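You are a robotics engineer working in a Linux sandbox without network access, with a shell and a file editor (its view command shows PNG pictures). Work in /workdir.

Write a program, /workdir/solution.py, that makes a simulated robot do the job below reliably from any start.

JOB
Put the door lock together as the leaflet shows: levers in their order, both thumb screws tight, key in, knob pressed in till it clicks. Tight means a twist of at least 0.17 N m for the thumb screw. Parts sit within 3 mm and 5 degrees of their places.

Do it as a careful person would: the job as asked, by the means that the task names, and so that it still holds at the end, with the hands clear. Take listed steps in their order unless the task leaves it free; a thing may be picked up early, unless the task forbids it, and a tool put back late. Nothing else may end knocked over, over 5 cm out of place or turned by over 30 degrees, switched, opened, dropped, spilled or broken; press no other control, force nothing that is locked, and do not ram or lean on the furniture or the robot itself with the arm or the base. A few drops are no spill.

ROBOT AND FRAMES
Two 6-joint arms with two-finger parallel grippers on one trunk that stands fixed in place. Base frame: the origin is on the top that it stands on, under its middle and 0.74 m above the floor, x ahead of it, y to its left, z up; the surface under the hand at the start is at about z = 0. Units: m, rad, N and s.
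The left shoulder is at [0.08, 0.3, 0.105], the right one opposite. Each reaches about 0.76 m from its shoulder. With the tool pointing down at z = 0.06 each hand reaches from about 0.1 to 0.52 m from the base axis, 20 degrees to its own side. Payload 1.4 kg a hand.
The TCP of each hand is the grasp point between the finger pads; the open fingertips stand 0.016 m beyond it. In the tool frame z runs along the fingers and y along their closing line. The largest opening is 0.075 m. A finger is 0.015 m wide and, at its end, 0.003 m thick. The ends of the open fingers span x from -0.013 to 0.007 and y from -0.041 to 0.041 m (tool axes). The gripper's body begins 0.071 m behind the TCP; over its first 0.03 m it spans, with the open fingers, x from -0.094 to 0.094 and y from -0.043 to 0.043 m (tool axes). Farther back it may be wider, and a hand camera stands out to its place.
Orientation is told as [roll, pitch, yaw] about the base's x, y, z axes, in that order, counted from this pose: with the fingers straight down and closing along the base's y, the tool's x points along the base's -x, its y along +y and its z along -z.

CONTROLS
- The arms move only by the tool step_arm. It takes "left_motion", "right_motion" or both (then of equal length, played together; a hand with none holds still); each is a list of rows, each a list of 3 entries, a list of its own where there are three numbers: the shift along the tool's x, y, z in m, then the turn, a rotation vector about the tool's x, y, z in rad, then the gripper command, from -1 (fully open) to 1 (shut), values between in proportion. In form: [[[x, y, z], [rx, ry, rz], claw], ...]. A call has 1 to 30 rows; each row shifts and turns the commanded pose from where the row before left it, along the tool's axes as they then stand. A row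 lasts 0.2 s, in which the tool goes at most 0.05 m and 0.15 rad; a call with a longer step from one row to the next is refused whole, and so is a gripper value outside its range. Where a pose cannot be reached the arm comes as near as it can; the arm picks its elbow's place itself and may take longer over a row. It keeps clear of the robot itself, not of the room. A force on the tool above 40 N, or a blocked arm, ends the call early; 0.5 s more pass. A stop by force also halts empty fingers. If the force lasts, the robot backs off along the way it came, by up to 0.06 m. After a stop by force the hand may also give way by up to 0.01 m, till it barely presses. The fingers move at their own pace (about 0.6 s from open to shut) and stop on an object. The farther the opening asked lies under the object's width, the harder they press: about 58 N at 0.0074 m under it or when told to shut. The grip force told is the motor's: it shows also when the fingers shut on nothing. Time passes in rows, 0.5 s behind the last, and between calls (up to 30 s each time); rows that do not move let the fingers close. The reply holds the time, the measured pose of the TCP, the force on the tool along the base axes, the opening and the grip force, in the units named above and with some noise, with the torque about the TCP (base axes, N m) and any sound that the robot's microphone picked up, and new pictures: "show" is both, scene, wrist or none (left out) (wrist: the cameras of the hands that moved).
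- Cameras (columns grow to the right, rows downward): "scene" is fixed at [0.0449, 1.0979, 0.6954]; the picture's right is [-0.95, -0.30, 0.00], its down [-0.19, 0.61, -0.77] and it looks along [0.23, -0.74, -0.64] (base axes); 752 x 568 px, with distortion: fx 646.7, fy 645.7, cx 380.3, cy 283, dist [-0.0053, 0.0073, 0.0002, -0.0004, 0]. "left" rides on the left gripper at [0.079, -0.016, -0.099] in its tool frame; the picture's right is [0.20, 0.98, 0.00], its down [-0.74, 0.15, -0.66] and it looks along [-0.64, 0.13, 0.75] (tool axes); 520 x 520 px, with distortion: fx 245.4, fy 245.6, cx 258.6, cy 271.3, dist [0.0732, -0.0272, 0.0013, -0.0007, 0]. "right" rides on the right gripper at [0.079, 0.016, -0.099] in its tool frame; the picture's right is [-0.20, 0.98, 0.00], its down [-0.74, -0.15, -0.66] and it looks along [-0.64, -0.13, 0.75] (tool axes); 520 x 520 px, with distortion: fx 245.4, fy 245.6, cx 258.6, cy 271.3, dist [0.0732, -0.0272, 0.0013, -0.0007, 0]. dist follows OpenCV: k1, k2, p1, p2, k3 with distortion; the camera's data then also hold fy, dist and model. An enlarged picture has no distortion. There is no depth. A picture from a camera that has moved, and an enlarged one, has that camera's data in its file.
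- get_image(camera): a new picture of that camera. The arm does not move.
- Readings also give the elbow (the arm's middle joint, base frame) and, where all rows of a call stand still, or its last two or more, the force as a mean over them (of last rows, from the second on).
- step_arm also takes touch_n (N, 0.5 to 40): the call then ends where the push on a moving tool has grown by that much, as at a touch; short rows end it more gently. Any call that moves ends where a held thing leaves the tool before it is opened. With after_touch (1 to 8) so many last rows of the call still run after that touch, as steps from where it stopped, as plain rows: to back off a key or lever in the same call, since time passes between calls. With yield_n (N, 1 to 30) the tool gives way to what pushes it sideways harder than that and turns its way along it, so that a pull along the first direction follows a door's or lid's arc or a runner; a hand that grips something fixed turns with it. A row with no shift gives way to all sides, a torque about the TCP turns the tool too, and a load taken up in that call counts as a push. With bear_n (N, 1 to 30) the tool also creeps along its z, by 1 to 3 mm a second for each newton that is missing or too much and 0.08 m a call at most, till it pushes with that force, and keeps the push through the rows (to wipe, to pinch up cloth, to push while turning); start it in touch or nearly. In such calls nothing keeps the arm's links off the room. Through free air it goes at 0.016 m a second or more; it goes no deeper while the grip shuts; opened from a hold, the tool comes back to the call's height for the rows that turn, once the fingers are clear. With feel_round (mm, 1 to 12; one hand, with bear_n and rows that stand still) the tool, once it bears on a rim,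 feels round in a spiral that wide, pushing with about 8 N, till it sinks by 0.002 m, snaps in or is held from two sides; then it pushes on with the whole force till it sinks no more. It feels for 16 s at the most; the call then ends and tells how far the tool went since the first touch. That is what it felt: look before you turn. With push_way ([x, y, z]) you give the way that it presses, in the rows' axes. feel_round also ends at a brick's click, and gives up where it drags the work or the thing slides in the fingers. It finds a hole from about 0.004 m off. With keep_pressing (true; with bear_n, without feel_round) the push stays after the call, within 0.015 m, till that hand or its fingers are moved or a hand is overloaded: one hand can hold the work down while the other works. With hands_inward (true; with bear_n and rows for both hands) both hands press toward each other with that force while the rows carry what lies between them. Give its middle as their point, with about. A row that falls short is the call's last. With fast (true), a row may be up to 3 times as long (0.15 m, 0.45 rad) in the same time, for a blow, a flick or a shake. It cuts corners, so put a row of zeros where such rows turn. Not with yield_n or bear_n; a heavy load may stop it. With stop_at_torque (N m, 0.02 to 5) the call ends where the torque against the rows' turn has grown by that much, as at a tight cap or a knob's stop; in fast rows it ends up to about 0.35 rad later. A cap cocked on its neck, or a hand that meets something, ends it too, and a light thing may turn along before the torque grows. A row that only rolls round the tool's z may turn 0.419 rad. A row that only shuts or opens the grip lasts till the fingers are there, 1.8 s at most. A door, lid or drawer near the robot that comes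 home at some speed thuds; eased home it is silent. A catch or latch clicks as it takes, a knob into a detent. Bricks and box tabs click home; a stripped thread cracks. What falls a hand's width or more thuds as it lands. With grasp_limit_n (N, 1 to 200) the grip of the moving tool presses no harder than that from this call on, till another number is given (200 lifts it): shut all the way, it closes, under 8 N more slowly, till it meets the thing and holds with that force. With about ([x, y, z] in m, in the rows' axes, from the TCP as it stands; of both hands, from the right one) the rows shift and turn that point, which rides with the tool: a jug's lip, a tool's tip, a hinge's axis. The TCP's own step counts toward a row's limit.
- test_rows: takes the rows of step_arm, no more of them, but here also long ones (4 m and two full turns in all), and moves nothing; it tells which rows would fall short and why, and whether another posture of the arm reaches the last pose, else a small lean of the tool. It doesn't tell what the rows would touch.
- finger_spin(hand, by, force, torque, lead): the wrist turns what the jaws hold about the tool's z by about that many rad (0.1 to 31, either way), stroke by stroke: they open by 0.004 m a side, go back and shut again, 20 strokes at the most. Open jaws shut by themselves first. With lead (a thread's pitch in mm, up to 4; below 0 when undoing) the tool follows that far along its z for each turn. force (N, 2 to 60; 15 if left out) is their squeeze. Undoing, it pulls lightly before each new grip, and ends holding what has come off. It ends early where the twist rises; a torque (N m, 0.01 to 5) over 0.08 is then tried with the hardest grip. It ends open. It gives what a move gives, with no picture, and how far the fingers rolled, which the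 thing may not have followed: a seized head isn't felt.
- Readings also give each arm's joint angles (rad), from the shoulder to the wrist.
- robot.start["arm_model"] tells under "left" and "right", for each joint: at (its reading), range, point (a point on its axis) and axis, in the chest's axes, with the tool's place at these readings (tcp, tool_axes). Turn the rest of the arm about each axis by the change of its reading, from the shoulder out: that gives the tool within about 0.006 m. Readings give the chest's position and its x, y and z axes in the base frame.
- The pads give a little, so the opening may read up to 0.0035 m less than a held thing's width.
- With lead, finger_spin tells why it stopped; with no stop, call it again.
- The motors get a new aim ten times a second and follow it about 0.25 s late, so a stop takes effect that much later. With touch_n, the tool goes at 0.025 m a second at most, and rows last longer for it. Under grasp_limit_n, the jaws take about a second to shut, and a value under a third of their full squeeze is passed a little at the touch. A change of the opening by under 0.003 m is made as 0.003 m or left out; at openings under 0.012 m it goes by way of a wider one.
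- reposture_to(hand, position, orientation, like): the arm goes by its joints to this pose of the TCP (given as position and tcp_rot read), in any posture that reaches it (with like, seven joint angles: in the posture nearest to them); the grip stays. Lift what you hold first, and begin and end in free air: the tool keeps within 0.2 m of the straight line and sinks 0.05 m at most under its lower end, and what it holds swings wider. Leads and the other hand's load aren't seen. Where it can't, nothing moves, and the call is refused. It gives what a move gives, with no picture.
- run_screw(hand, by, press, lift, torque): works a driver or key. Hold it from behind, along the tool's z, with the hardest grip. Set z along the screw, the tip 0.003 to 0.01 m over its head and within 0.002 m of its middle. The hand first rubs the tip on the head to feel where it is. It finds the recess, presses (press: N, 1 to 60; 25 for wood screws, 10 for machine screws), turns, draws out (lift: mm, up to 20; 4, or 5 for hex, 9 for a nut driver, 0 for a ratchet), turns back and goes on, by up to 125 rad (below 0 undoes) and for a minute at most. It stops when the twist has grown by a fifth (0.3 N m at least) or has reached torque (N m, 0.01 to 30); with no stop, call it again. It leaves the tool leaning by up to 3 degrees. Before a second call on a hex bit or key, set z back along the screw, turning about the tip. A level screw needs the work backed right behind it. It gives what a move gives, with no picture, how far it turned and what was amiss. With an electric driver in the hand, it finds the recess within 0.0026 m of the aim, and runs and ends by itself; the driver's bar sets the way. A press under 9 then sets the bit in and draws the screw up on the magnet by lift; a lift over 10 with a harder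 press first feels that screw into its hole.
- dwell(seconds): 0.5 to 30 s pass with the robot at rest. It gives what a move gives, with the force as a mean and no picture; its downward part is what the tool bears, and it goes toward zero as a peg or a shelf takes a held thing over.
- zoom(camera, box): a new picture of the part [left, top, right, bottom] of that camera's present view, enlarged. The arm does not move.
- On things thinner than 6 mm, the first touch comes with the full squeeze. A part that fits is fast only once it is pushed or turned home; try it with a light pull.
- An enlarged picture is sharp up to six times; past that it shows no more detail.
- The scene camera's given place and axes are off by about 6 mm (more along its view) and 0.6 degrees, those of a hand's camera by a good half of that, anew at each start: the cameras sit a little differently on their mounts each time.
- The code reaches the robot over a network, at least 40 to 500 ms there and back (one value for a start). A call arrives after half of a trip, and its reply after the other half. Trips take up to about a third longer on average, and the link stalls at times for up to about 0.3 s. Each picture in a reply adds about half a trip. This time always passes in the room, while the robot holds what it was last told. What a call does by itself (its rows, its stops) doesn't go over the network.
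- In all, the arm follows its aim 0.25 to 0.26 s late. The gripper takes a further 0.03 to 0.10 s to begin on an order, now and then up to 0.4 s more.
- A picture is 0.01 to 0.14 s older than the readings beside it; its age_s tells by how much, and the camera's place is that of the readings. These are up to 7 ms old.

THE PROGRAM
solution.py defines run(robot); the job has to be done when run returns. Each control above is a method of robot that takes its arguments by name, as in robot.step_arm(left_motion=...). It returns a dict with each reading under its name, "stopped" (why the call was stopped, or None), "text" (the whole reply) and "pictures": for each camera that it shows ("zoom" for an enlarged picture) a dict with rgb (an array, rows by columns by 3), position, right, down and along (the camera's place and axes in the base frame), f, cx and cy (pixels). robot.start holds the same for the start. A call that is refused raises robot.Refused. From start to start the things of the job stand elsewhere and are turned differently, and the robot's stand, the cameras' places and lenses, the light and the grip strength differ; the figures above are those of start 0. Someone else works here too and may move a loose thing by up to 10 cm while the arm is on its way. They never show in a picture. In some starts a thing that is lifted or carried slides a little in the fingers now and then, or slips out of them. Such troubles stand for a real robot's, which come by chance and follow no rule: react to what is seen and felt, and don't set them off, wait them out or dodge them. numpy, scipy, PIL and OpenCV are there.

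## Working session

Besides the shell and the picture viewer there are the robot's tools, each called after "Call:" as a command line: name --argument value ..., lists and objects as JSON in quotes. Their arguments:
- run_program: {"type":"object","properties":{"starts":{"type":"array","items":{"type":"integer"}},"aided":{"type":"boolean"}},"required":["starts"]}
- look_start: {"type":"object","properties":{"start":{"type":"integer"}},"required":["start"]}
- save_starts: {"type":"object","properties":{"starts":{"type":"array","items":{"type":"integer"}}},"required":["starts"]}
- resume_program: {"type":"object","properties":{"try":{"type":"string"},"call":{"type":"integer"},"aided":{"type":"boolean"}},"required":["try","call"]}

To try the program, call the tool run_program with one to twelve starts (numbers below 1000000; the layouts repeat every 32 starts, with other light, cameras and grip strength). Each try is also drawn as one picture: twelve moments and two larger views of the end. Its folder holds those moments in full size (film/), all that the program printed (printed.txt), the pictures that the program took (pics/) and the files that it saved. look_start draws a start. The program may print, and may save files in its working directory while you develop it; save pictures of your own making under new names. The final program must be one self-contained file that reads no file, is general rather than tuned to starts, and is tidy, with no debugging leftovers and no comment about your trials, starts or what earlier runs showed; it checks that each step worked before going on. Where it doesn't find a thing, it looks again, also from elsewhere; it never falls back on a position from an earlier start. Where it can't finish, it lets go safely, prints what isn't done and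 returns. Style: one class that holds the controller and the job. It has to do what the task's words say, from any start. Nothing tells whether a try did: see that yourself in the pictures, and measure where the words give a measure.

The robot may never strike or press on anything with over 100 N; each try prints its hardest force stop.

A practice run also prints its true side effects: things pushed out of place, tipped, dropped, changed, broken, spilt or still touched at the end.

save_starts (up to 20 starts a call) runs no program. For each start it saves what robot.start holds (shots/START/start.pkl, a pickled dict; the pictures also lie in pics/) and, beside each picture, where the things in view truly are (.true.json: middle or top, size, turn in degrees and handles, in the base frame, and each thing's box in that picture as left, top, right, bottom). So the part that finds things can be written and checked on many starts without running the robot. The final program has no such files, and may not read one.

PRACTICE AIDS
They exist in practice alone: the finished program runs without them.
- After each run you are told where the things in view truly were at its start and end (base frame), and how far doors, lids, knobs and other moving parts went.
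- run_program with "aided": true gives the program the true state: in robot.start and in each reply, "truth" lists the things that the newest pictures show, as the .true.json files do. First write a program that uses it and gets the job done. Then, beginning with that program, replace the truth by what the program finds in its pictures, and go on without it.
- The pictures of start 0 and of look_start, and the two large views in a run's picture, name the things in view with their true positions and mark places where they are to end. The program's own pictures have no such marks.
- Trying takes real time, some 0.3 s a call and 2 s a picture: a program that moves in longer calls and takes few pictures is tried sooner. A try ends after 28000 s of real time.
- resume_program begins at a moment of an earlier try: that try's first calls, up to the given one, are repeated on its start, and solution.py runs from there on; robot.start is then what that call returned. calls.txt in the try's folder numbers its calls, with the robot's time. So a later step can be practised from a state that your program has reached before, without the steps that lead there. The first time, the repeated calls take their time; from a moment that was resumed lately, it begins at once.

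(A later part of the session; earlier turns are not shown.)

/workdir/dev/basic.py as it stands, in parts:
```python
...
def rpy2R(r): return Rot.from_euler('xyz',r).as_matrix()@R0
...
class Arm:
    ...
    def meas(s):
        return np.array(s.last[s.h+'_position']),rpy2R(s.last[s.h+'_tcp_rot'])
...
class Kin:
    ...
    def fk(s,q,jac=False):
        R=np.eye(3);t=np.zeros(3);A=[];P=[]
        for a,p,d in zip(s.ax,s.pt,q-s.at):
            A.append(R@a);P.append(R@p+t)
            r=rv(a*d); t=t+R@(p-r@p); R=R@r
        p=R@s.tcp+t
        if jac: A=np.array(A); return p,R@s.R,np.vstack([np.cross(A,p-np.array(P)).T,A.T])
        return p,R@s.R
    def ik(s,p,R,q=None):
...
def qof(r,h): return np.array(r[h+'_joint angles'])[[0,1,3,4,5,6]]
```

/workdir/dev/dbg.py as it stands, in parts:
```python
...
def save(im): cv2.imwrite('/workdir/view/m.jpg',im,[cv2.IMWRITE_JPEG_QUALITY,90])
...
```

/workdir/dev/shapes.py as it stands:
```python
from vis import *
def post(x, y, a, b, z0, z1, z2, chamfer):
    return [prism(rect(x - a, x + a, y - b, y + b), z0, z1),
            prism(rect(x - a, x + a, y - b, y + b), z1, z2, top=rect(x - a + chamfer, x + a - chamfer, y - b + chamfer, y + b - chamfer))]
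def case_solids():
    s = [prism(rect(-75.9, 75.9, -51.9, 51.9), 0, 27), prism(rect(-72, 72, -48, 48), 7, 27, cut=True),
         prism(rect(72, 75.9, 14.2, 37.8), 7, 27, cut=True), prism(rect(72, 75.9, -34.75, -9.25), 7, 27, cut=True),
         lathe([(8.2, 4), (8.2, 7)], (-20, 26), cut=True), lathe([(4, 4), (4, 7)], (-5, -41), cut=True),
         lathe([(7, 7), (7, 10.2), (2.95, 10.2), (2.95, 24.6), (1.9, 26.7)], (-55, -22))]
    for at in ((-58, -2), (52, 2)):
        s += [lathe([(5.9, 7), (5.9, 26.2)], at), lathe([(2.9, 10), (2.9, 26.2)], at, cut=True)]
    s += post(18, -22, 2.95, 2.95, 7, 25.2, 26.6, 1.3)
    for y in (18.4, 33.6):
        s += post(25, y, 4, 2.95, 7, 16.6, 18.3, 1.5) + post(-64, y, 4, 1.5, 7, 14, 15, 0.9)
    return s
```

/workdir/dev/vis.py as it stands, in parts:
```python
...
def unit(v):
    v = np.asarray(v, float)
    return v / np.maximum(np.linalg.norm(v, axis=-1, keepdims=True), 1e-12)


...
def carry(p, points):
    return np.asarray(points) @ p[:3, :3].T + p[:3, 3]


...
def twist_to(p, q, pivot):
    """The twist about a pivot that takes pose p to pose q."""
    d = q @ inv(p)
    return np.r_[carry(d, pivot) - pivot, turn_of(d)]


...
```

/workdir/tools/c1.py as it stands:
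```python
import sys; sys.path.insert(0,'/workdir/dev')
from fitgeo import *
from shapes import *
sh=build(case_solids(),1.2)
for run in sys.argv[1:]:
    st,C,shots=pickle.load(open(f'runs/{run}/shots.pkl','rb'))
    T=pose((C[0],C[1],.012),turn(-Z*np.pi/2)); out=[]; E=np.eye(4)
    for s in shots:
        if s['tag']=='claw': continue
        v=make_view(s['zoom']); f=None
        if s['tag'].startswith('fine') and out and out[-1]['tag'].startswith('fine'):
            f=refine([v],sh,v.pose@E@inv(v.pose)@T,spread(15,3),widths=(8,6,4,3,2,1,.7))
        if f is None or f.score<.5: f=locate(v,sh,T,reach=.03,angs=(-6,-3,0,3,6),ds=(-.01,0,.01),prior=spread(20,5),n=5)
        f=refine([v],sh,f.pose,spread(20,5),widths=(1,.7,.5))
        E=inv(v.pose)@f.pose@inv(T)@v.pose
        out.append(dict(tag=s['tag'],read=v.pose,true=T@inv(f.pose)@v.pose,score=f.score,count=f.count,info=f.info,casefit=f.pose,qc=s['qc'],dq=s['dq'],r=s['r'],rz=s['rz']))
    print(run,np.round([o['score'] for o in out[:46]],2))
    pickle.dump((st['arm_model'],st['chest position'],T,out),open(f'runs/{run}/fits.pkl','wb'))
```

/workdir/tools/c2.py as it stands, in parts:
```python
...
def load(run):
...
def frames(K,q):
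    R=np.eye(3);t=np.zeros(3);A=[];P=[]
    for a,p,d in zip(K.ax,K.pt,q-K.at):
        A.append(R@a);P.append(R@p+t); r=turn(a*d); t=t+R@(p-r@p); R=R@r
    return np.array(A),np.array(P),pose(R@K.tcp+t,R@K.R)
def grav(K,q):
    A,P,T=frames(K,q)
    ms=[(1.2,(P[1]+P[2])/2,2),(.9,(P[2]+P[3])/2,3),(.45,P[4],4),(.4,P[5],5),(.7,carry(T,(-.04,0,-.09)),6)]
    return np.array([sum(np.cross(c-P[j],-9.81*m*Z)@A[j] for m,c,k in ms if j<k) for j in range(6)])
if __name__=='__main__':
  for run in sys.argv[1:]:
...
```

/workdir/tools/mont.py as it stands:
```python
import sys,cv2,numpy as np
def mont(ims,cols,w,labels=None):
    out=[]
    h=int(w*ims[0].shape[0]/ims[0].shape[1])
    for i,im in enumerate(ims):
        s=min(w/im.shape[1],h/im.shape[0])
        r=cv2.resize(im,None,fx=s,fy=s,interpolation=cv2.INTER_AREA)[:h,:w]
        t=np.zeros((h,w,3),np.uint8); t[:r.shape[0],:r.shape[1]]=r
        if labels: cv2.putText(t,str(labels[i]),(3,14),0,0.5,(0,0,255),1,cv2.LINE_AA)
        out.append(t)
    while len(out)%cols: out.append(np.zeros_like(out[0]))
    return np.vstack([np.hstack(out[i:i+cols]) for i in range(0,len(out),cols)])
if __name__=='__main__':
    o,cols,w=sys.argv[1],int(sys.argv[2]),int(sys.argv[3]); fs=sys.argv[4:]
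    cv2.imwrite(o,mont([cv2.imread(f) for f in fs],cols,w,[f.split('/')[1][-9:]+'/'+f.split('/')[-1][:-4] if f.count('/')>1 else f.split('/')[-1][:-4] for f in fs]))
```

```bash
cd /workdir && cat > tools/c3.py <<'EOF'
import sys; sys.path.insert(0,'/workdir/tools')
from c2 import *
np.set_printoptions(precision=1)
for run in sys.argv[1:]:
    K,T,out,mount=load(run); O=[o for o in out if o['tag']!='pose']
    q0=O[0]['qc']; ref=O[0]
    D=inv(ref['true'])@ref['read']
    for o in O:
        t=o['true']@D@inv(mount); o['qt']=K.ik(t[:3,3],t[:3,:3],o['q'])[0]
    print(run,q0)
    for j in range(6):
        S=O[1+10*j:11+10*j]
        print(j,'cmd ',np.array([o['qc'][j]-q0[j] for o in S])*1e3)
        print('  rep ',np.array([qof(o['r'],'left')[j]-q0[j] for o in S])*1e3)
        print('  read',np.array([o['q'][j]-q0[j] for o in S])*1e3)
        print('  t-r ',np.array([o['qt'][j]-o['q'][j] for o in S])*1e3,' others t-r sd',np.array([o['qt']-o['q'] for o in S]).std(0)*1e3, 'read sd',np.array([o['q'] for o in S]).std(0)*1e3)
EOF
python tools/c3.py 011_start2 011_start9
```

```text
011_start2 [ 0.1  0.2  1.6  1.3  1.6 -1.4]
0 cmd  [ 40.  43.  46.  49.  20.   0. -20. -40. -43. -46.]
  rep  [ 38.  41.  43.  43.  31.   8.  -8. -27. -27. -32.]
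  read [ 37.2  41.2  43.7  43.8  30.    8.1  -8.6 -26.3 -27.7 -33.1]
  t-r  [-1.  -1.2 -1.9 -1.7  5.3  5.9  5.8  5.5  5.7  5.6]  others t-r sd [3.5 0.8 1.3 0.9 0.7 0.7] read sd [30.5  0.5  2.4  1.2  1.4  0.8]
1 cmd  [ 40.  43.  46.  49.  20.   0. -20. -40. -43. -46.]
  rep  [ 24.7  31.7  33.7  33.7  31.7  28.7   3.7 -25.3 -25.3 -25.3]
  read [ 23.1  32.   32.   32.1  30.9  24.7   2.6 -26.9 -26.9 -27.1]
  t-r  [-0.2 -0.6 -0.2 -0.7  0.7  2.7  1.1  0.1  0.3  0.8]  others t-r sd [0.6 0.9 1.4 0.8 0.3 0.3] read sd [ 0.5 25.4  2.7  1.3  0.5  0.3]
2 cmd  [ 40.  43.  46.  49.  20.   0. -20. -40. -43. -46.]
  rep  [ 28.4  35.4  37.4  37.4  37.4  13.4  -2.6 -32.6 -32.6 -34.6]
  read [ 30.1  36.4  38.   38.2  37.5  14.5  -1.8 -29.8 -30.7 -32.1]
  t-r  [-1.2 -1.5 -1.4 -2.8 -1.5 -1.6 -0.  -0.4 -0.6  1.3]  others t-r sd [1.3 0.5 1.  0.5 0.6 0.7] read sd [ 1.   1.9 29.3  0.8  0.3  0.6]
3 cmd  [ 40.  43.  46.  49.  20.   0. -20. -40. -43. -46.]
  rep  [ 26.4  35.4  35.4  35.4  28.4   9.4  -6.6 -32.6 -35.6 -35.6]
  read [ 30.6  35.   34.9  35.2  28.1   7.9  -8.  -35.  -37.1 -37.2]
  t-r  [-0.5  0.   0.   0.   2.5  3.   2.9  3.3  2.8  2.9]  others t-r sd [1.1 0.7 1.  1.5 0.6 0.6] read sd [ 1.   0.5  2.1 30.4  0.5  0.6]
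4 cmd  [ 40.  43.  46.  49.  20.   0. -20. -40. -43. -46.]
  rep  [ 22.3  29.3  35.3  36.3  33.3  12.3  -6.7 -22.7 -27.7 -29.7]
  read [ 25.3  29.3  35.4  35.7  32.7  11.4  -9.6 -25.1 -27.6 -31.9]
  t-r  [-1.2 -0.2  0.2 -0.7  2.7  4.3  3.7  3.8  4.9  4.9]  others t-r sd [1.1 0.5 0.6 0.5 2.3 0.8] read sd [ 1.1  0.6  0.5  1.9 26.8  0.4]
5 cmd  [ 40.  43.  46.  49.  20.   0. -20. -40. -43. -46.]
  rep  [ 21.  26.  26.  32.  28.  14. -10. -30. -37. -37.]
  read [ 23.4  25.9  26.   30.5  28.8  13.6 -12.4 -31.4 -36.2 -36.1]
  t-r  [-3.2 -2.6 -2.7 -1.5 -0.7  0.1 -0.2 -1.2 -1.9 -1.9]  others t-r sd [0.7 0.6 0.9 0.9 0.6 1. ] read sd [ 0.9  0.3  0.6  0.7  1.  27.4]
011_start9 [ 0.2  0.   1.9  1.3  1.6 -1.4]
0 cmd  [ 40.  43.  46.  49.  20.   0. -20. -40. -43. -46.]
  rep  [ 35.7  37.7  39.7  42.7  28.7  11.7 -18.3 -30.3 -34.3 -35.3]
  read [ 36.2  36.6  39.8  42.6  27.5   9.7 -17.4 -31.1 -33.6 -37.2]
  t-r  [-0.5 -0.6 -0.7 -0.6  5.6  6.4  5.4  7.9  8.2  9.8]  others t-r sd [4.  0.6 1.  1.  0.6 1.3] read sd [31.8  0.4  0.8  0.4  0.6  2.3]
1 cmd  [ 40.  43.  46.  49.  20.   0. -20. -40. -43. -46.]
  rep  [ 21.  28.  28.  28.  28.  14.  -9. -21. -30. -30.]
  read [ 21.   28.3  28.5  28.6  27.3  13.9  -8.2 -20.6 -29.7 -29.8]
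  t-r  [-1.2 -0.5 -1.2 -0.6  0.1  0.4  0.7 -0.5  1.   0.8]  others t-r sd [0.5 0.8 1.  0.5 0.6 0.3] read sd [ 1.  23.9  0.8  0.5  0.5  0.2]
2 cmd  [ 40.  43.  46.  49.  20.   0. -20. -40. -43. -46.]
  rep  [ 30.4  33.4  40.4  40.4  39.4  18.4  -2.6 -20.6 -23.6 -30.6]
  read [ 30.5  31.7  38.9  39.3  37.5  18.1  -3.6 -22.2 -23.7 -32.6]
  t-r  [-1.4 -0.3 -1.3 -1.8 -0.7 -1.6  0.8  1.5  1.5  2. ]  others t-r sd [0.9 1.  1.4 0.6 0.5 0.8] read sd [ 1.   0.8 27.5  0.9  0.4  0.5]
3 cmd  [ 40.  43.  46.  49.  20.   0. -20. -40. -43. -46.]
  rep  [ 21.9  30.9  31.9  37.9  31.9  12.9  -6.1 -25.1 -30.1 -39.1]
  read [ 24.6  31.3  31.2  40.3  29.9  10.9  -9.6 -29.6 -30.5 -39.2]
  t-r  [-1.5 -1.5 -1.2 -2.1  1.4  0.8  0.5  0.7  1.3 -0.9]  others t-r sd [0.8 1.  1.5 1.2 0.6 0.9] read sd [ 0.7  0.7  0.5 28.8  0.5  0.8]
4 cmd  [ 40.  43.  46.  49.  20.   0. -20. -40. -43. -46.]
  rep  [ 24.3  28.3  35.3  36.3  33.3  16.3  -3.7 -20.7 -31.7 -32.7]
  read [ 27.6  28.5  35.6  35.9  33.   13.8  -6.6 -24.3 -32.2 -32.4]
  t-r  [-3.4 -3.5 -3.1 -2.9 -0.1 -0.1 -0.1  0.5  0.8  0.7]  others t-r sd [0.9 0.5 0.4 0.7 1.7 0.6] read sd [ 0.8  0.5  0.5  0.8 27.4  0.5]
5 cmd  [ 40.  43.  46.  49.  20.   0. -20. -40. -43. -46.]
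  rep  [ 22.6  27.6  36.6  38.6  29.6  15.6  -6.4 -24.4 -31.4 -33.4]
  read [ 26.5  27.8  37.9  38.2  29.7  12.9  -9.1 -25.5 -32.8 -33. ]
  t-r  [-2.1 -1.8 -2.3 -2.6  0.1  0.  -0.1 -0.3 -0.2 -0.1]  others t-r sd [0.7 0.8 0.5 0.5 0.3 1. ] read sd [ 0.7  0.4  0.5  0.3  1.4 27.9]
```

```bash
cd /workdir && cat > solution.py <<'EOF'
import sys; sys.path.insert(0,'/workdir/dev')
from basic import *
def run(robot):
    log=[]; shots=[]; h='left'
    a=Arm(robot,h,log); K=Kin(robot.start,h)
    case=[t for t in robot.start['truth'] if t['name']=='lock case']
    C=np.array(case[0]['centre']) if case else np.array([.355,.25,.026])
    st=dict(q=K.ik(a.p,a.R,qof(a.last,h))[0])
    def play(qs):
        rows=[]; first=st['q']
        for q in qs:
            q0=st['q']; n=int(np.abs(q-q0).max()/0.11)+1
            for i in range(1,n+1):
                pp,RR=K.fk(q0+(q-q0)*i/n); rows+=a.rows(pp,RR,0.049,0.149); a.p,a.R=pp,RR
            st['q']=q
        for i in range(0,len(rows),30): a.last=robot.step_arm(**{h+'_motion':rows[i:i+30]})
        if a.last['stopped']: print(a.last['stopped'])
        st['dq']=q-first
    def snap(tag,P,rad):
        p,R=a.meas(); eye=p+R@[.079,-.016,-.099]; ax=R@np.array([[.2,.98,0],[-.74,.15,-.66],[-.64,.13,.75]]).T
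        d=(np.array(P)-eye)@ax; c=np.array([258.6,271.3])+245*d[:2]/d[2]; hh=min(259,245*rad/d[2]); c=np.clip(c,hh,520-hh)
        r=robot.zoom(camera=h,box=[int(c[0]-hh),int(c[1]-hh),int(c[0]+hh),int(c[1]+hh)])
        shots.append(dict(tag=tag,zoom=r['pictures']['zoom'],qc=st['q'].copy(),dq=st['dq'],r={k:v for k,v in a.last.items() if k!='pictures'},rz={}))
    rng=np.random.default_rng(1); n=0
    play([K.ik(np.array([.3,.4,.15]),rpy2R([0,0,0]))[0]])
    q0=K.ik(C+[0,.04,.07],rpy2R([0,0,-1.57]))[0]
    play([q0]); snap('fine0',C,.09)
    d=np.array([.007,.018,.018,-.013,.015,.014])
    S={'plain':[0],
       'a':[k*(-1)**i for i,k in enumerate(np.linspace(2.6,1.0,10))],
       'b':[k*(-1)**i for i,k in enumerate(np.linspace(2.0,.8,14))],
       'c':[k*(-1)**i for i,k in enumerate(np.linspace(3.2,1.2,14))],
       'd':[k*(-1)**i for i,k in enumerate(np.linspace(1.7,.6,10)) for _ in (0,1)],
       'e':[k*(-1)**i for i,k in enumerate(np.linspace(2.4,1.2,6))]}
    for name,ks in S.items():
        for i in range(12):
            q=q0+rng.uniform(-1,1,6)*.012
            play([q+k*d for k in ks]+[q]); snap('fine'+name,C,.09)
    pickle.dump((robot.start,C,shots),open('shots.pkl','wb'))
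EOF
```

```text
(no output)
```

Call:
run_program --starts '[2,5]' --aided true

```text
start 2: the program ran to its end; ended at 236 s after 147 calls; force stops 0; side effects: none; picture: runs/012_start2/film.png
truly, at the start (base frame, m): latch bolt middle [0.465, 0.637, 0.022], turned 95.0 degrees; spindle follower middle [0.537, 0.197, 0.026], turned 121.0 degrees; coil spring middle [0.474, 0.199, 0.018], turned 108.0 degrees; dead bolt middle [0.234, 0.43, 0.022], turned 92.0 degrees; brass lock lever middle [0.36, 0.064, 0.023], turned -90.0 degrees; copper lock lever middle [0.25, 0.064, 0.023], turned -90.0 degrees; blued lock lever middle [0.305, 0.064, 0.023], turned -90.0 degrees; lock cover middle [0.475, 0.035, 0.03], turned -90.0 degrees; door key middle [0.255, 0.198, 0.05], turned -90.0 degrees; thumb screw middle [0.325, 0.433, 0.025], turned -28.0 degrees; thumb screw middle [0.502, 0.417, 0.025], turned -137.0 degrees; door knob middle [0.332, 0.602, 0.027], turned -128.0 degrees; striped cloth middle [0.676, -0.116, 0.026], its own corners [[0.608, -0.107, 0.001], [0.671, -0.235, 0.001], [0.654, -0.209, 0.057], [0.703, 0.046, 0.001]], 18% lying open; lock case middle [0.38, 0.25, 0.026], turned -90.0 degrees; lock parts board middle [0.38, 0.25, 0.026], turned -90.0 degrees
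truly, at the end (base frame, m): latch bolt middle [0.465, 0.637, 0.022], turned 95.0 degrees; spindle follower middle [0.537, 0.197, 0.026], turned 121.0 degrees; coil spring middle [0.474, 0.199, 0.018], turned 108.0 degrees; dead bolt middle [0.234, 0.43, 0.022], turned 92.0 degrees; brass lock lever middle [0.36, 0.064, 0.023], turned -90.0 degrees; copper lock lever middle [0.25, 0.064, 0.023], turned -90.0 degrees; blued lock lever middle [0.305, 0.064, 0.023], turned -90.0 degrees; lock cover middle [0.475, 0.035, 0.03], turned -90.0 degrees; door key middle [0.255, 0.198, 0.05], turned -90.0 degrees; thumb screw middle [0.325, 0.433, 0.025], turned -28.0 degrees; door knob middle [0.332, 0.602, 0.027], turned -128.0 degrees; lock case middle [0.38, 0.25, 0.026], turned -90.0 degrees; lock parts board middle [0.38, 0.25, 0.026], turned -90.0 degrees; striped cloth middle [0.676, -0.116, 0.026], its own corners [[0.608, -0.107, 0.001], [0.671, -0.235, 0.001], [0.654, -0.209, 0.057], [0.703, 0.046, 0.001]], 18% lying open; door lock leaflet middle [0.662, 0.569, 0.133], turned -90.0 degrees

start 5: the program ran to its end; ended at 257 s after 147 calls; force stops 0; side effects: none; picture: runs/012_start5/film.png
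truly, at the start (base frame, m): latch bolt middle [0.424, 0.49, 0.022], turned -60.0 degrees; spindle follower middle [0.237, 0.384, 0.026], turned 175.0 degrees; coil spring middle [0.21, 0.503, 0.018], turned 114.0 degrees; dead bolt middle [0.267, 0.478, 0.022], turned -101.0 degrees; brass lock lever middle [0.31, 0.064, 0.023], turned -90.0 degrees; copper lock lever middle [0.2, 0.064, 0.023], turned -90.0 degrees; blued lock lever middle [0.255, 0.064, 0.023], turned -90.0 degrees; lock cover middle [0.425, 0.035, 0.03], turned -90.0 degrees; door key middle [0.205, 0.198, 0.05], turned -90.0 degrees; thumb screw middle [0.245, 0.195, 0.025], turned -177.0 degrees; thumb screw middle [0.361, 0.371, 0.025], turned 13.0 degrees; door knob middle [0.37, 0.649, 0.024], turned 131.0 degrees; lock case middle [0.33, 0.25, 0.026], turned -90.0 degrees; lock parts board middle [0.33, 0.25, 0.026], turned -90.0 degrees; striped cloth middle [0.626, -0.116, 0.026], its own corners [[0.558, -0.107, 0.001], [0.621, -0.235, 0.001], [0.604, -0.209, 0.057], [0.653, 0.046, 0.001]], 18% lying open; door lock leaflet middle [0.6, 0.55, 0.133], turned -90.0 degrees
truly, at the end (base frame, m): latch bolt middle [0.424, 0.49, 0.022], turned -60.0 degrees; spindle follower middle [0.237, 0.384, 0.026], turned 175.0 degrees; coil spring middle [0.21, 0.503, 0.018], turned 114.0 degrees; dead bolt middle [0.267, 0.478, 0.022], turned -101.0 degrees; brass lock lever middle [0.31, 0.064, 0.023], turned -90.0 degrees; copper lock lever middle [0.2, 0.064, 0.023], turned -90.0 degrees; blued lock lever middle [0.255, 0.064, 0.023], turned -90.0 degrees; lock cover middle [0.425, 0.035, 0.03], turned -90.0 degrees; thumb screw middle [0.245, 0.195, 0.025], turned -177.0 degrees;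 thumb screw middle [0.361, 0.371, 0.025], turned 13.0 degrees; door knob middle [0.37, 0.649, 0.024], turned 131.0 degrees; lock case middle [0.33, 0.25, 0.026], turned -90.0 degrees; lock parts board middle [0.33, 0.25, 0.026], turned -90.0 degrees; striped cloth middle [0.626, -0.116, 0.026], its own corners [[0.558, -0.107, 0.001], [0.621, -0.235, 0.001], [0.604, -0.209, 0.057], [0.653, 0.046, 0.001]], 18% lying open; door lock leaflet middle [0.6, 0.55, 0.133], turned -90.0 degrees
```

```bash
cd /workdir && (python tools/c1.py 012_start2 >/dev/null & python tools/c1.py 012_start5 > /dev/null; wait); cat > tools/c4.py <<'EOF'
import sys; sys.path.insert(0,'/workdir/tools')
from c2 import *
np.set_printoptions(precision=1)
for run in sys.argv[1:]:
    K,T,out,mount=load(run); O=out[1:]; ref=O[-1]
    D=inv(ref['true'])@ref['read']
    for o in O:
        t=o['true']@D@inv(mount); o['t']=t; o['qt']=K.ik(t[:3,3],t[:3,:3],o['q'])[0]; o['e']=t[:3,3]-K.fk(o['qc'])[0]; o['er']=K.fk(o['q'])[0]-K.fk(o['qc'])[0]
    print(run)
    for tag in dict.fromkeys(o['tag'] for o in O):
        S=[o for o in O if o['tag']==tag]; f=lambda g:np.array([g(o) for o in S])*1e3
        print(tag[4:6].ljust(2),'c-r mean',f(lambda o:o['qc']-o['q']).mean(0),'sd',f(lambda o:o['qc']-o['q']).std(0),'t-r sd',f(lambda o:o['qt']-o['q']).std(0),'tcp true mean',f(lambda o:o['e']).mean(0),'sd',f(lambda o:o['e']).std(0).round(2).tolist(),'read',f(lambda o:o['er']).std(0))
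EOF
python tools/c4.py 012_start2 012_start5
```

```text
012_start2
pl c-r mean [-1.8  6.1  7.1  0.6  4.1 -3. ] sd [4.9 7.3 3.6 7.  5.3 5.9] t-r sd [2.6 0.6 0.7 1.  1.  0.9] tcp true mean [ 1.7 -1.5  3.8] sd [1.75, 2.59, 2.57] read [1.6 1.8 2.4]
a  c-r mean [-2.3 -5.4 -1.2  1.5 -1.5  0. ] sd [2.9 4.1 4.  3.8 1.4 2.7] t-r sd [1.5 0.5 0.8 0.5 0.6 0.8] tcp true mean [-0.1 -0.1 -1.7] sd [0.89, 1.01, 1.45] read [0.9 0.9 1.3]
b  c-r mean [-1.5 -4.7 -1.6  0.  -0.8  0. ] sd [1.6 3.9 4.8 3.6 1.7 1.5] t-r sd [1.4 0.8 1.  1.1 0.7 0.6] tcp true mean [-0.5  0.1 -1.5] sd [0.81, 0.96, 1.85] read [0.9 0.5 1.7]
c  c-r mean [ 0.3 -5.5 -0.7  0.3 -0.7  0.9] sd [3.  3.  5.5 3.3 0.7 3.1] t-r sd [2.1 0.7 1.3 1.7 0.7 1. ] tcp true mean [-0.3  0.5 -1.6] sd [1.03, 0.91, 1.51] read [1.1 0.9 1.4]
d  c-r mean [ 2.1 -2.7 -0.9  0.   1.   3.1] sd [1.6 2.9 5.1 2.8 0.9 1.1] t-r sd [1.6 1.  1.2 0.8 0.5 0.8] tcp true mean [-0.1  0.9 -0.9] sd [0.89, 0.86, 1.31] read [1.  0.6 1.3]
e  c-r mean [ 2.5 -0.2 -6.3 -0.1 -2.3  2.9] sd [3.1 2.4 4.6 3.7 1.6 2.7] t-r sd [2.2 0.8 1.4 1.3 0.5 0.8] tcp true mean [-1.5  1.6 -1.3] sd [0.85, 0.92, 1.15] read [0.9 0.9 1.1]
012_start5
pl c-r mean [  0.6 -10.5   6.8  -1.4   5.1  -0.1] sd [3.9 7.  4.1 6.6 5.8 5.7] t-r sd [2.6 0.5 0.5 0.9 0.8 0.6] tcp true mean [ 1.3 -0.8 -1.4] sd [1.57, 1.99, 1.46] read [1.4 1.4 1.4]
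a  c-r mean [ 0.4  0.4 -5.1 -0.4  0.1  2.1] sd [2.9 2.9 2.2 1.7 1.1 3.2] t-r sd [1.9 0.6 0.6 0.7 0.2 0.8] tcp true mean [-1.5  0.7 -1.3] sd [0.67, 0.65, 0.75] read [0.6 0.7 0.7]
b  c-r mean [ 1.7 -1.9 -4.  -0.4  0.4  2.1] sd [1.5 2.8 2.9 2.4 1.8 1.3] t-r sd [1.8 0.6 0.5 0.9 0.2 0.4] tcp true mean [-1.1  1.  -1.6] sd [0.53, 0.68, 0.81] read [0.6 0.4 0.9]
c  c-r mean [ 4.7 -1.  -2.1 -0.8  1.5  4.6] sd [1.9 3.5 4.  1.9 1.4 1.4] t-r sd [1.4 0.6 0.5 0.7 0.3 0.6] tcp true mean [-0.7  1.4 -0.9] sd [0.82, 0.52, 0.61] read [0.9 0.5 0.6]
d  c-r mean [ 6.2 -3.   0.3 -1.9  2.9  5.4] sd [1.9 3.  3.2 2.  1.2 2.5] t-r sd [1.1 0.5 0.7 0.7 0.2 0.5] tcp true mean [-0.4  1.4 -0.9] sd [0.79, 0.59, 0.76] read [0.9 0.6 0.7]
e  c-r mean [ 2.1  0.4 -5.4 -3.1  0.8  2.8] sd [2.2 2.8 2.8 2.6 1.4 2.3] t-r sd [1.7 0.6 0.7 0.7 0.2 0.7] tcp true mean [-2.1  1.2 -1.4] sd [0.8, 0.77, 0.83] read [0.9 0.5 0.8]
```

```bash
cd /workdir && cat > tools/c5.py <<'EOF'
import sys; sys.path.insert(0,'/workdir/tools')
from c2 import *
for run in sys.argv[1:]:
    K,T,out,mount=load(run); O=[o for o in out]
    tau=[];D=[]
    for o in O:
        q=qof(o['r'],'left'); J=K.fk(q,True)[2]; tau.append(J.T@np.r_[o['r']['left_ft_force'],o['r']['left_wrist_torque']]); D.append(o['qc']-q)
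    tau=np.array(tau);D=np.array(D)
    print(run)
    for j in range(6):
        c=np.polyfit(D[:,j],tau[:,j],1); print(j,'kp %.1f off %.3f res %.3f'%(c[0],c[1],np.std(np.polyval(c,D[:,j])-tau[:,j])),end=' | ')
    print(); print(K.fk(out[-1]['qc'],True)[2][:3].round(3).tolist())
EOF
python tools/c5.py 011_start2 011_start9 012_start5
```

```text
011_start2
0 kp -28.4 off -0.161 res 0.276 | 1 kp 15.0 off 0.068 res 0.521 | 2 kp -112.0 off 0.217 res 0.674 | 3 kp 44.1 off 0.200 res 0.908 | 4 kp -2.9 off -0.032 res 0.146 | 5 kp -4.0 off 0.088 res 0.154 | 
[[-0.0, 0.011, -0.246, -0.238, 0.023, -0.044], [-0.322, -0.002, 0.034, 0.033, 0.165, 0.002], [-0.0, -0.299, -0.248, 0.004, 0.044, 0.0]]
011_start9
0 kp -31.6 off -0.061 res 0.292 | 1 kp 12.9 off -0.122 res 0.381 | 2 kp -102.5 off -0.248 res 0.554 | 3 kp 32.4 off 0.024 res 0.796 | 4 kp -2.7 off 0.024 res 0.173 | 5 kp -6.4 off -0.004 res 0.140 | 
[[-0.0, 0.011, -0.25, -0.237, 0.027, -0.044], [-0.272, -0.002, 0.041, 0.039, 0.164, 0.002], [-0.0, -0.249, -0.247, 0.005, 0.044, -0.0]]
012_start5
0 kp -15.6 off 0.090 res 0.182 | 1 kp 22.9 off 0.093 res 0.229 | 2 kp -87.0 off -0.368 res 0.530 | 3 kp 12.8 off -0.207 res 0.461 | 4 kp 0.1 off -0.020 res 0.133 | 5 kp 3.5 off -0.042 res 0.090 | 
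[[-0.01, -0.009, -0.268, -0.236, 0.031, -0.044], [-0.272, 0.002, 0.052, 0.046, 0.164, -0.0], [-0.0, -0.249, -0.244, 0.006, 0.042, -0.0]]
```

```bash
cd /workdir && python - <<'EOF'
s=open('solution.py').read()
i=s.index("    S={'plain'")
s=s[:i]+'''    w=np.array([0,0,0,1,1,1.])
    alt=lambda a,b,n,r=1:[k*(-1)**i for i,k in enumerate(np.linspace(a,b,n)) for _ in range(r)]
    S={'a':alt(2.4,1.0,8),'b':alt(2.0,.9,14),'d':alt(1.5,.7,8,2)}
    for name,ks in S.items():
        for i in range(12):
            q=q0+rng.uniform(-1,1,6)*.012*w
            play([q+k*d*w for k in ks]+[q]); snap('fine'+name,C,.09)
    for n,dz,kf in ((1,.004,.8),(3,.004,.8),(4,.012,.8),(2,.012,.8)):
        for i in range(8):
            q=q0+rng.uniform(-1,1,6)*.012
            play([q+k*d for k in alt(2.4,1.0,8)]+[q]); snap('fine_pre',C,.09)
            qm=qof(a.last,h); p,R=K.fk(qm); q1=K.ik(p-[0,0,dz],R,qm)[0]; dq=q1-qm; ff=kf*abs(d)*np.sign(dq)*(abs(dq)>.002)
            play([qm+ff]+[qm+ff+dq*(k+1)/n for k in range(n)]); snap('fine_%d_%d'%(n,dz*1e3),C,.09)
    pickle.dump((robot.start,C,shots),open('shots.pkl','wb'))
    np.set_printoptions(precision=1,suppress=True,linewidth=200)
    def rep(tag):
        r=a.last; q=qof(r,h); print(tag,'c-q',(st['q']-q)*1e3,'p',np.array(r['left_position'])*1e3,'F',r.get('left_mean force'),r['left_wrist_torque'],r['stopped'])
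    a.claw=1; P=np.array([.38,.53,.10]); R=rpy2R([0,0,.5]); ik=lambda z:K.ik(P*[1,1,0]+[0,0,z],R)[0]
    play([ik(.12)]); play([ik(.07),ik(.045)])
    for z in (.035,.03,.025,.02,.015,.01,.0,-.01,.02,.04):
        play([ik(z)]*4); rep(z)
    print(K.fk(st['q'],True)[2][:3].round(3).tolist())
    a.last=robot.step_arm(left_motion=[[[0,0,.005],[0,0,0],1]]*8,touch_n=5); print(a.last['text'][:330])
    for kw in ({},dict(bear_n=5),dict(bear_n=20),{}):
        a.last=r=robot.step_arm(left_motion=[[[0,0,0],[0,0,0],1]]*10,**kw); print(kw,r['time'],r['left_position'],r['left_tcp_rot'],r.get('left_mean force'),r['stopped'],[k for k in r if k not in robot.start])
    a.last=r=robot.step_arm(left_motion=[[[0,0,-.02],[0,0,0],1]]*2); print(r['left_position'],r['left_tcp_rot'])
'''
open('solution.py','w').write(s)
EOF
```

```text
(no output)
```

Call:
run_program --starts '[2]' --aided true

```text
start 2: the program ran to its end; ended at 288 s after 221 calls; force stops 0; side effects: lock kit is still touched; picture: runs/013_start2/film.png
truly, at the start (base frame, m): latch bolt middle [0.465, 0.637, 0.022], turned 95.0 degrees; spindle follower middle [0.537, 0.197, 0.026], turned 121.0 degrees; coil spring middle [0.474, 0.199, 0.018], turned 108.0 degrees; dead bolt middle [0.234, 0.43, 0.022], turned 92.0 degrees; brass lock lever middle [0.36, 0.064, 0.023], turned -90.0 degrees; copper lock lever middle [0.25, 0.064, 0.023], turned -90.0 degrees; blued lock lever middle [0.305, 0.064, 0.023], turned -90.0 degrees; lock cover middle [0.475, 0.035, 0.03], turned -90.0 degrees; door key middle [0.255, 0.198, 0.05], turned -90.0 degrees; thumb screw middle [0.325, 0.433, 0.025], turned -28.0 degrees; thumb screw middle [0.502, 0.417, 0.025], turned -137.0 degrees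; door knob middle [0.332, 0.602, 0.027], turned -128.0 degrees; striped cloth middle [0.676, -0.116, 0.026], its own corners [[0.608, -0.107, 0.001], [0.671, -0.235, 0.001], [0.654, -0.209, 0.057], [0.703, 0.046, 0.001]], 18% lying open; lock case middle [0.38, 0.25, 0.026], turned -90.0 degrees; lock parts board middle [0.38, 0.25, 0.026], turned -90.0 degrees
truly, at the end (base frame, m): latch bolt middle [0.465, 0.637, 0.022], turned 95.0 degrees; spindle follower middle [0.537, 0.197, 0.026], turned 121.0 degrees; coil spring middle [0.474, 0.199, 0.018], turned 108.0 degrees; dead bolt middle [0.234, 0.43, 0.022], turned 92.0 degrees; brass lock lever middle [0.36, 0.064, 0.023], turned -90.0 degrees; copper lock lever middle [0.25, 0.064, 0.023], turned -90.0 degrees; blued lock lever middle [0.305, 0.064, 0.023], turned -90.0 degrees; lock cover middle [0.475, 0.035, 0.03], turned -90.0 degrees; door key middle [0.255, 0.198, 0.05], turned -90.0 degrees; thumb screw middle [0.325, 0.433, 0.025], turned -28.0 degrees; thumb screw middle [0.502, 0.417, 0.025], turned -137.0 degrees; door knob middle [0.332, 0.602, 0.027], turned -128.0 degrees; lock case middle [0.38, 0.25, 0.026], turned -90.0 degrees; lock parts board middle [0.38, 0.25, 0.026], turned -90.0 degrees; door lock leaflet middle [0.662, 0.569, 0.133], turned -90.0 degrees; striped cloth middle [0.676, -0.116, 0.026], its own corners [[0.608, -0.107, 0.001], [0.671, -0.235, 0.001], [0.654, -0.209, 0.057], [0.703, 0.046, 0.001]], 18% lying open
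0.035 c-q [ -3.7   5.7  11.4  -9.5 -12.3   6.3] p [380.5 531.1  40.1] F [2.71, 2.21, 1.63] [0.01, 0.09, -0.07] None
0.03 c-q [ -1.7   8.9  17.1 -11.4 -12.3   8.3] p [381.  532.2  37.1] F [2.24, 1.65, 1.97] [-0.01, 0.07, -0.06] None
0.025 c-q [ -3.7  12.4  19.3 -14.1 -10.3   8.3] p [381.7 532.4  34. ] F [1.48, 1.19, 1.77] [0.03, 0.06, -0.1] None
0.02 c-q [ -1.7  14.3  18.9 -13.6 -10.3   8.3] p [381.5 533.   30.1] F [0.91, 0.86, 2.29] [0.01, 0.09, -0.03] None
0.015 c-q [ -1.7  18.5  25.  -20.9 -10.3   8.3] p [382.5 533.6  28.2] F [0.63, 0.52, 3.56] [0.04, 0.03, -0.03] None
0.01 c-q [ -1.7  23.   37.6 -36.  -10.3   8.3] p [382.5 533.9  27.9] F [4.39, 2.82, 7.98] [0.01, 0.06, -0.05] None
0.0 c-q [  0.3  38.1  50.3 -58.8 -10.3   8.3] p [382.2 533.8  27.1] F [5.25, 3.54, 11.79] [0.01, 0.05, -0.02] None
-0.01 c-q [  0.3  61.4  50.  -69.8 -10.3   8.3] p [382.  533.9  26.5] F [4.66, 2.97, 15.52] [-0.09, 0.22, 0.02] None
0.02 c-q [  0.3  26.3  -6.1   9.4 -10.3   8.3] p [380.5 533.2  28.5] F [-5.94, -4.89, 0.06] [0.06, 0.01, -0.03] None
0.04 c-q [ -1.7  10.9 -11.    4.6 -10.3   6.3] p [378.  530.5  41.5] F [-5.45, -3.98, -1.9] [0.08, 0.01, -0.05] None
[[0.23, -0.053, -0.221, -0.197, -0.095, 0.021], [-0.32, -0.037, -0.155, -0.138, 0.136, -0.039], [0.0, -0.374, -0.207, 0.044, 0.005, 0.0]]
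time: 276.4
left_position: [0.3809, 0.5326, 0.029]
left_tcp_rot: [0.014, -0.019, 0.49]
left_ft_force: [-2.7, -1.9, 0.5]
left_wrist_torque: [0.05, -0.03, -0.04]
left_finger_gap: 0.0
left_grasp_force: 41.6
left_joint angles: [-0.609, 0.681, 0.0, 1.292, 1.148, 1.583, -0.119]
left_elbow: [0.213, 0.4059, 0.3099]
right_position: [0.39
{} 279.0 [0.3789, 0.5308, 0.0293] [0.012, -0.008, 0.49] [-5.05, -3.56, -1.1] None ['left_mean force', 'right_mean force', "left joints allow a turn about the tool's z of"]
{'bear_n': 5} 281.6 [0.3817, 0.5332, 0.0277] [0.014, -0.022, 0.492] [1.67, 1.03, 5.08] None ['left_mean force', 'right_mean force', "left joints allow a turn about the tool's z of"]
{'bear_n': 20} 284.1 [0.3815, 0.5331, 0.0259] [0.016, -0.042, 0.491] [4.28, 2.97, 15.73] None ['left_mean force', 'right_mean force', "left joints allow a turn about the tool's z of"]
{} 286.7 [0.3815, 0.5331, 0.0259] [0.016, -0.042, 0.492] [3.37, 2.54, 19.44] None ['left_mean force', 'right_mean force', "left joints allow a turn about the tool's z of"]
[0.3809, 0.5319, 0.0284] [0.014, -0.03, 0.49]
```

```bash
cd /workdir && python tools/c1.py 013_start2 >/dev/null; python tools/c4.py 013_start2 | head -4; cat > tools/c6.py <<'EOF'
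import sys; sys.path.insert(0,'/workdir/tools')
from c2 import *
np.set_printoptions(precision=1)
K,T,out,mount=load(sys.argv[1]); R={}
for a,b in zip(out,out[1:]):
    if a['tag']=='fine_pre':
        ta,tb=a['true']@inv(mount),b['true']@inv(mount)
        R.setdefault(b['tag'],[]).append(np.r_[(tb-ta)[:3,3]*1e3,(K.fk(b['q'])[0]-K.fk(a['q'])[0])*1e3,(b['q']-a['q'])*1e3])
for k,v in R.items(): print(k,'mean',np.mean(v,0),'sd',np.std(v,0))
EOF
python tools/c6.py 013_start2
```

```text
013_start2
a  c-r mean [ 2.3  5.   7.2 -3.6 -1.6  0.1] sd [0.9 3.1 1.2 2.2 1.3 1.2] t-r sd [1.1 0.6 0.6 1.1 0.7 0.5] tcp true mean [1.2 1.7 3. ] sd [0.59, 0.23, 1.14] read [0.6 0.4 1.1]
b  c-r mean [ 0.2  1.8  5.8 -3.8 -2.  -0.7] sd [0.9 0.6 0.6 1.9 1.3 2.2] t-r sd [0.9 0.8 0.9 0.9 0.4 0.4] tcp true mean [0.7 1.1 1.7] sd [0.53, 0.3, 0.15] read [0.5 0.3 0.2]
d  c-r mean [ 0.6  1.4  5.2 -5.9 -0.9  0.3] sd [0.8 0.4 0.7 2.2 0.6 1.3] t-r sd [0.9 0.6 1.1 1.  0.4 0.6] tcp true mean [0.2 0.8 1.4] sd [0.44, 0.17, 0.12] read [0.5 0.3 0.2]
fine_1_4 mean [ -0.4   0.1  -2.8  -0.3   0.   -3.3   0.3   0.5  12.5 -13.    0.6   0.5] sd [0.5 0.1 0.7 0.5 0.4 0.7 1.2 0.5 2.6 1.8 0.3 0.7]
fine_3_4 mean [  0.6  -0.1  -1.9   0.7  -0.1  -2.2   0.1   0.1   8.5 -12.6   0.4   0.4] sd [0.7 0.1 0.9 0.8 0.4 0.9 1.  0.4 3.9 3.2 0.5 0.4]
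fine_4_12 mean [ -0.1   0.1  -9.4   0.2  -0.5 -10.2   1.9   3.6  36.5 -42.5   1.1   0.7] sd [0.8 0.1 0.9 0.8 0.3 0.8 0.7 1.9 4.7 2.9 0.2 0.5]
fine_2_12 mean [ -0.4   0.1  -9.3   0.1   0.2 -10.   -0.2   4.6  34.3 -39.6   1.    0. ] sd [0.5 0.2 0.8 0.4 0.3 0.8 0.9 1.9 2.9 3.  0.6 0.5]
```

```bash
cd /workdir && cat > tools/c7.py <<'EOF'
import sys; sys.path.insert(0,'/workdir/tools')
from c2 import *
np.set_printoptions(precision=1)
def feats(K,q,s,mount):
    A,P,T=frames(K,q); tcp=T[:3,3]; g=grav(K,q); cols={}
    rot=lambda a,p:np.r_[np.cross(a,tcp-p),a]; sh=lambda a:np.r_[a,0,0,0]
    for j in range(6):
        cols['off%d'%j]=rot(A[j],P[j]); cols['play%d'%j]=rot(A[j],P[j])*s[j]
        if 0<j<5: cols['g%d'%j]=rot(A[j],P[j])*g[j]
        cols['gain%d'%j]=rot(A[j],P[j])*(q[j]-[0,.4,1.5,1.2,1.57,0][j])
        cols['ecs%d'%j]=rot(A[j],P[j])*np.sin(q[j]); cols['ecc%d'%j]=rot(A[j],P[j])*np.cos(q[j])
    for i,a in enumerate(np.eye(3)):
        cols['bt'+'xyz'[i]]=sh(a); cols['mt'+'xyz'[i]]=sh(T[:3,i]); cols['mr'+'xyz'[i]]=rot(T[:3,i],carry(T,mount[:3,3]))
        if i<2: cols['br'+'xyz'[i]]=rot(a,np.zeros(3))
    for j in range(5):
        l=unit(P[j+1]-P[j]-A[j+1]*((P[j+1]-P[j])@A[j+1])); n=np.cross(A[j+1],l)
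        cols['len%d'%j]=sh(l); cols['side%d'%j]=sh(A[j+1]); cols['twa%d'%j]=rot(l,P[j+1]); cols['twb%d'%j]=rot(n,P[j+1])
    cols['bsag']=rot(A[1],P[0])*g[1]
    return list(cols),np.array(list(cols.values())).T,T
if __name__=='__main__':
  D=[]
  for run in sys.argv[1:]:
    K,T,out,mount=load(run); O=[o for o in out if o['tag']=='pose']; H=[];y=[]
    x0=np.zeros(6)
    for it in range(2):
        H=[];y=[]
        for o in O:
            names,F,Tt=feats(K,o['q']+x0,np.sign(o['dq']),mount); ix=[names.index('off%d'%j) for j in range(6)]
            e=twist_to(Tt,o['true']@inv(mount),Tt[:3,3])+F[:,ix]@x0
            # measurement covariance
            piv=carry(o['casefit'],(0,0,.0135)); piv=carry(T@inv(o['casefit']),piv); r=Tt[:3,3]-piv
            G=np.eye(6); G[:3,3:]=-np.cross(np.eye(3),r).T*-1*-1
            G[:3,3:]=np.array([np.cross(a,r) for a in np.eye(3)]).T
            Cv=G@np.linalg.inv(o['info'])@G.T*4+F[:,ix]@F[:,ix].T*.0007**2+np.diag([.00005**2]*3+[.0002**2]*3)
            L=np.linalg.inv(np.linalg.cholesky(Cv)); H.append(L@F); y.append(L@e); o['F'],o['e']=F,e
        H=np.vstack(H); y=np.concatenate(y)
        x=np.linalg.solve(H.T@H+np.diag([1/.03**2 if n[:3]=='off' else 1/.004**2 for n in names]),H.T@y); x0=x[ix]
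    D.append((H,y,O))
  var=np.array([.03**2 if n[:3]=='off' else .005**2 for n in names])
  for it in range(400):
    X=[];S=[]
    for H,y,O in D:
        C=np.linalg.inv(H.T@H+np.diag(1/var)); X.append(C@H.T@y); S.append(np.diag(C))
    X=np.array(X); var=np.maximum((X**2).sum(0)/np.maximum((1-np.array(S)/var).sum(0),1e-9),1e-12)
  for n,v,x,s in zip(names,var,X.T,np.mean(S,0)):
    if v>1e-8: print(n,x*1e3,'+-%.1f'%(s**.5*1e3),end=' | ')
  for (H,y,O),x in zip(D,X):
    e=np.array([o['e']-o['F']@x for o in O]); print('\nchi',np.std(y-H@x),'rms',(e.std(0)*1e3).round(2).tolist())
EOF
python tools/c7.py 011_start2 011_start9
```

```text
off0 [-3.8  0.1] +-1.0 | play0 [-2.6 -2.8] +-0.2 | ecs0 [0.2 0.2] +-0.3 | ecc0 [-0.1  0.2] +-0.5 | off1 [14.2  8.1] +-1.4 | play1 [-1.1 -0.6] +-0.2 | g1 [0.5 0.6] +-0.1 | g2 [ 0.9 -0.6] +-0.5 | ecs2 [2.7 4.7] +-2.4 | off3 [-24.6 -20.1] +-8.9 | play3 [-0.5 -0.7] +-0.2 | g3 [16.1 13.9] +-1.8 | gain3 [ -5.3 -10.6] +-3.8 | ecs3 [53.  46.7] +-8.8 | play4 [-1.2 -0.9] +-0.2 | g4 [11.3 16.8] +-1.9 | ecs4 [-1.9  0.2] +-2.0 | off5 [-15.  -66.8] +-0.8 | play5 [-1.5 -0.9] +-0.2 | ecs5 [-0.2 -0.3] +-0.2 | ecc5 [-0.  0.] +-0.1 | btx [10.   8.3] +-0.2 | mtx [1.1 5.1] +-0.1 | mrx [-5.3 -2.9] +-0.3 | brx [6.  3.6] +-0.5 | bty [ 3.2 -1.3] +-0.2 | mty [5.2 0.9] +-0.1 | mry [-2.7  0.6] +-0.3 | bry [-22.  -20.1] +-1.0 | btz [-4.2 -4.7] +-0.9 | mtz [ 0.1 -0.1] +-0.2 | side0 [-0.2  0.1] +-0.3 | side1 [-0.2  0.1] +-0.3 | twa1 [-0.6 -0.1] +-0.6 | side2 [-0.2  0.1] +-0.3 | twb2 [ 1.5 -1.3] +-0.7 | twa3 [-0.3 -0.9] +-0.7 | side4 [-0.1  0.1] +-0.2 | twa4 [22.6  8.9] +-2.1 | 
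chi 1.0927233607449058 rms [0.3, 0.47, 0.31, 2.1, 2.22, 1.38]

chi 1.1524587847503776 rms [0.47, 0.28, 0.34, 1.95, 3.69, 0.92]
```

```bash
cd /workdir
python - <<'EOF'
import sys; sys.path.insert(0,'/workdir/dev')
from dbg import *
ims=[]
for run in ('011_start2','011_start9'):
    st,C,shots=pickle.load(open(f'runs/{run}/shots.pkl','rb'))
    S=[s for s in shots if s['tag']=='claw']; print([s['r']['left_finger_gap'] for s in S])
    ims+=[(255*(S[i]['zoom']['rgb'][...,::-1]/255.)**.55).astype(np.uint8) for i in (0,3,6)]
save(mont(ims,3,520))
EOF
```

```text
[0.0749, 0.0601, 0.045, 0.0299, 0.019, 0.0081, 0.0]
[0.075, 0.0601, 0.0449, 0.03, 0.019, 0.008, 0.0]
```

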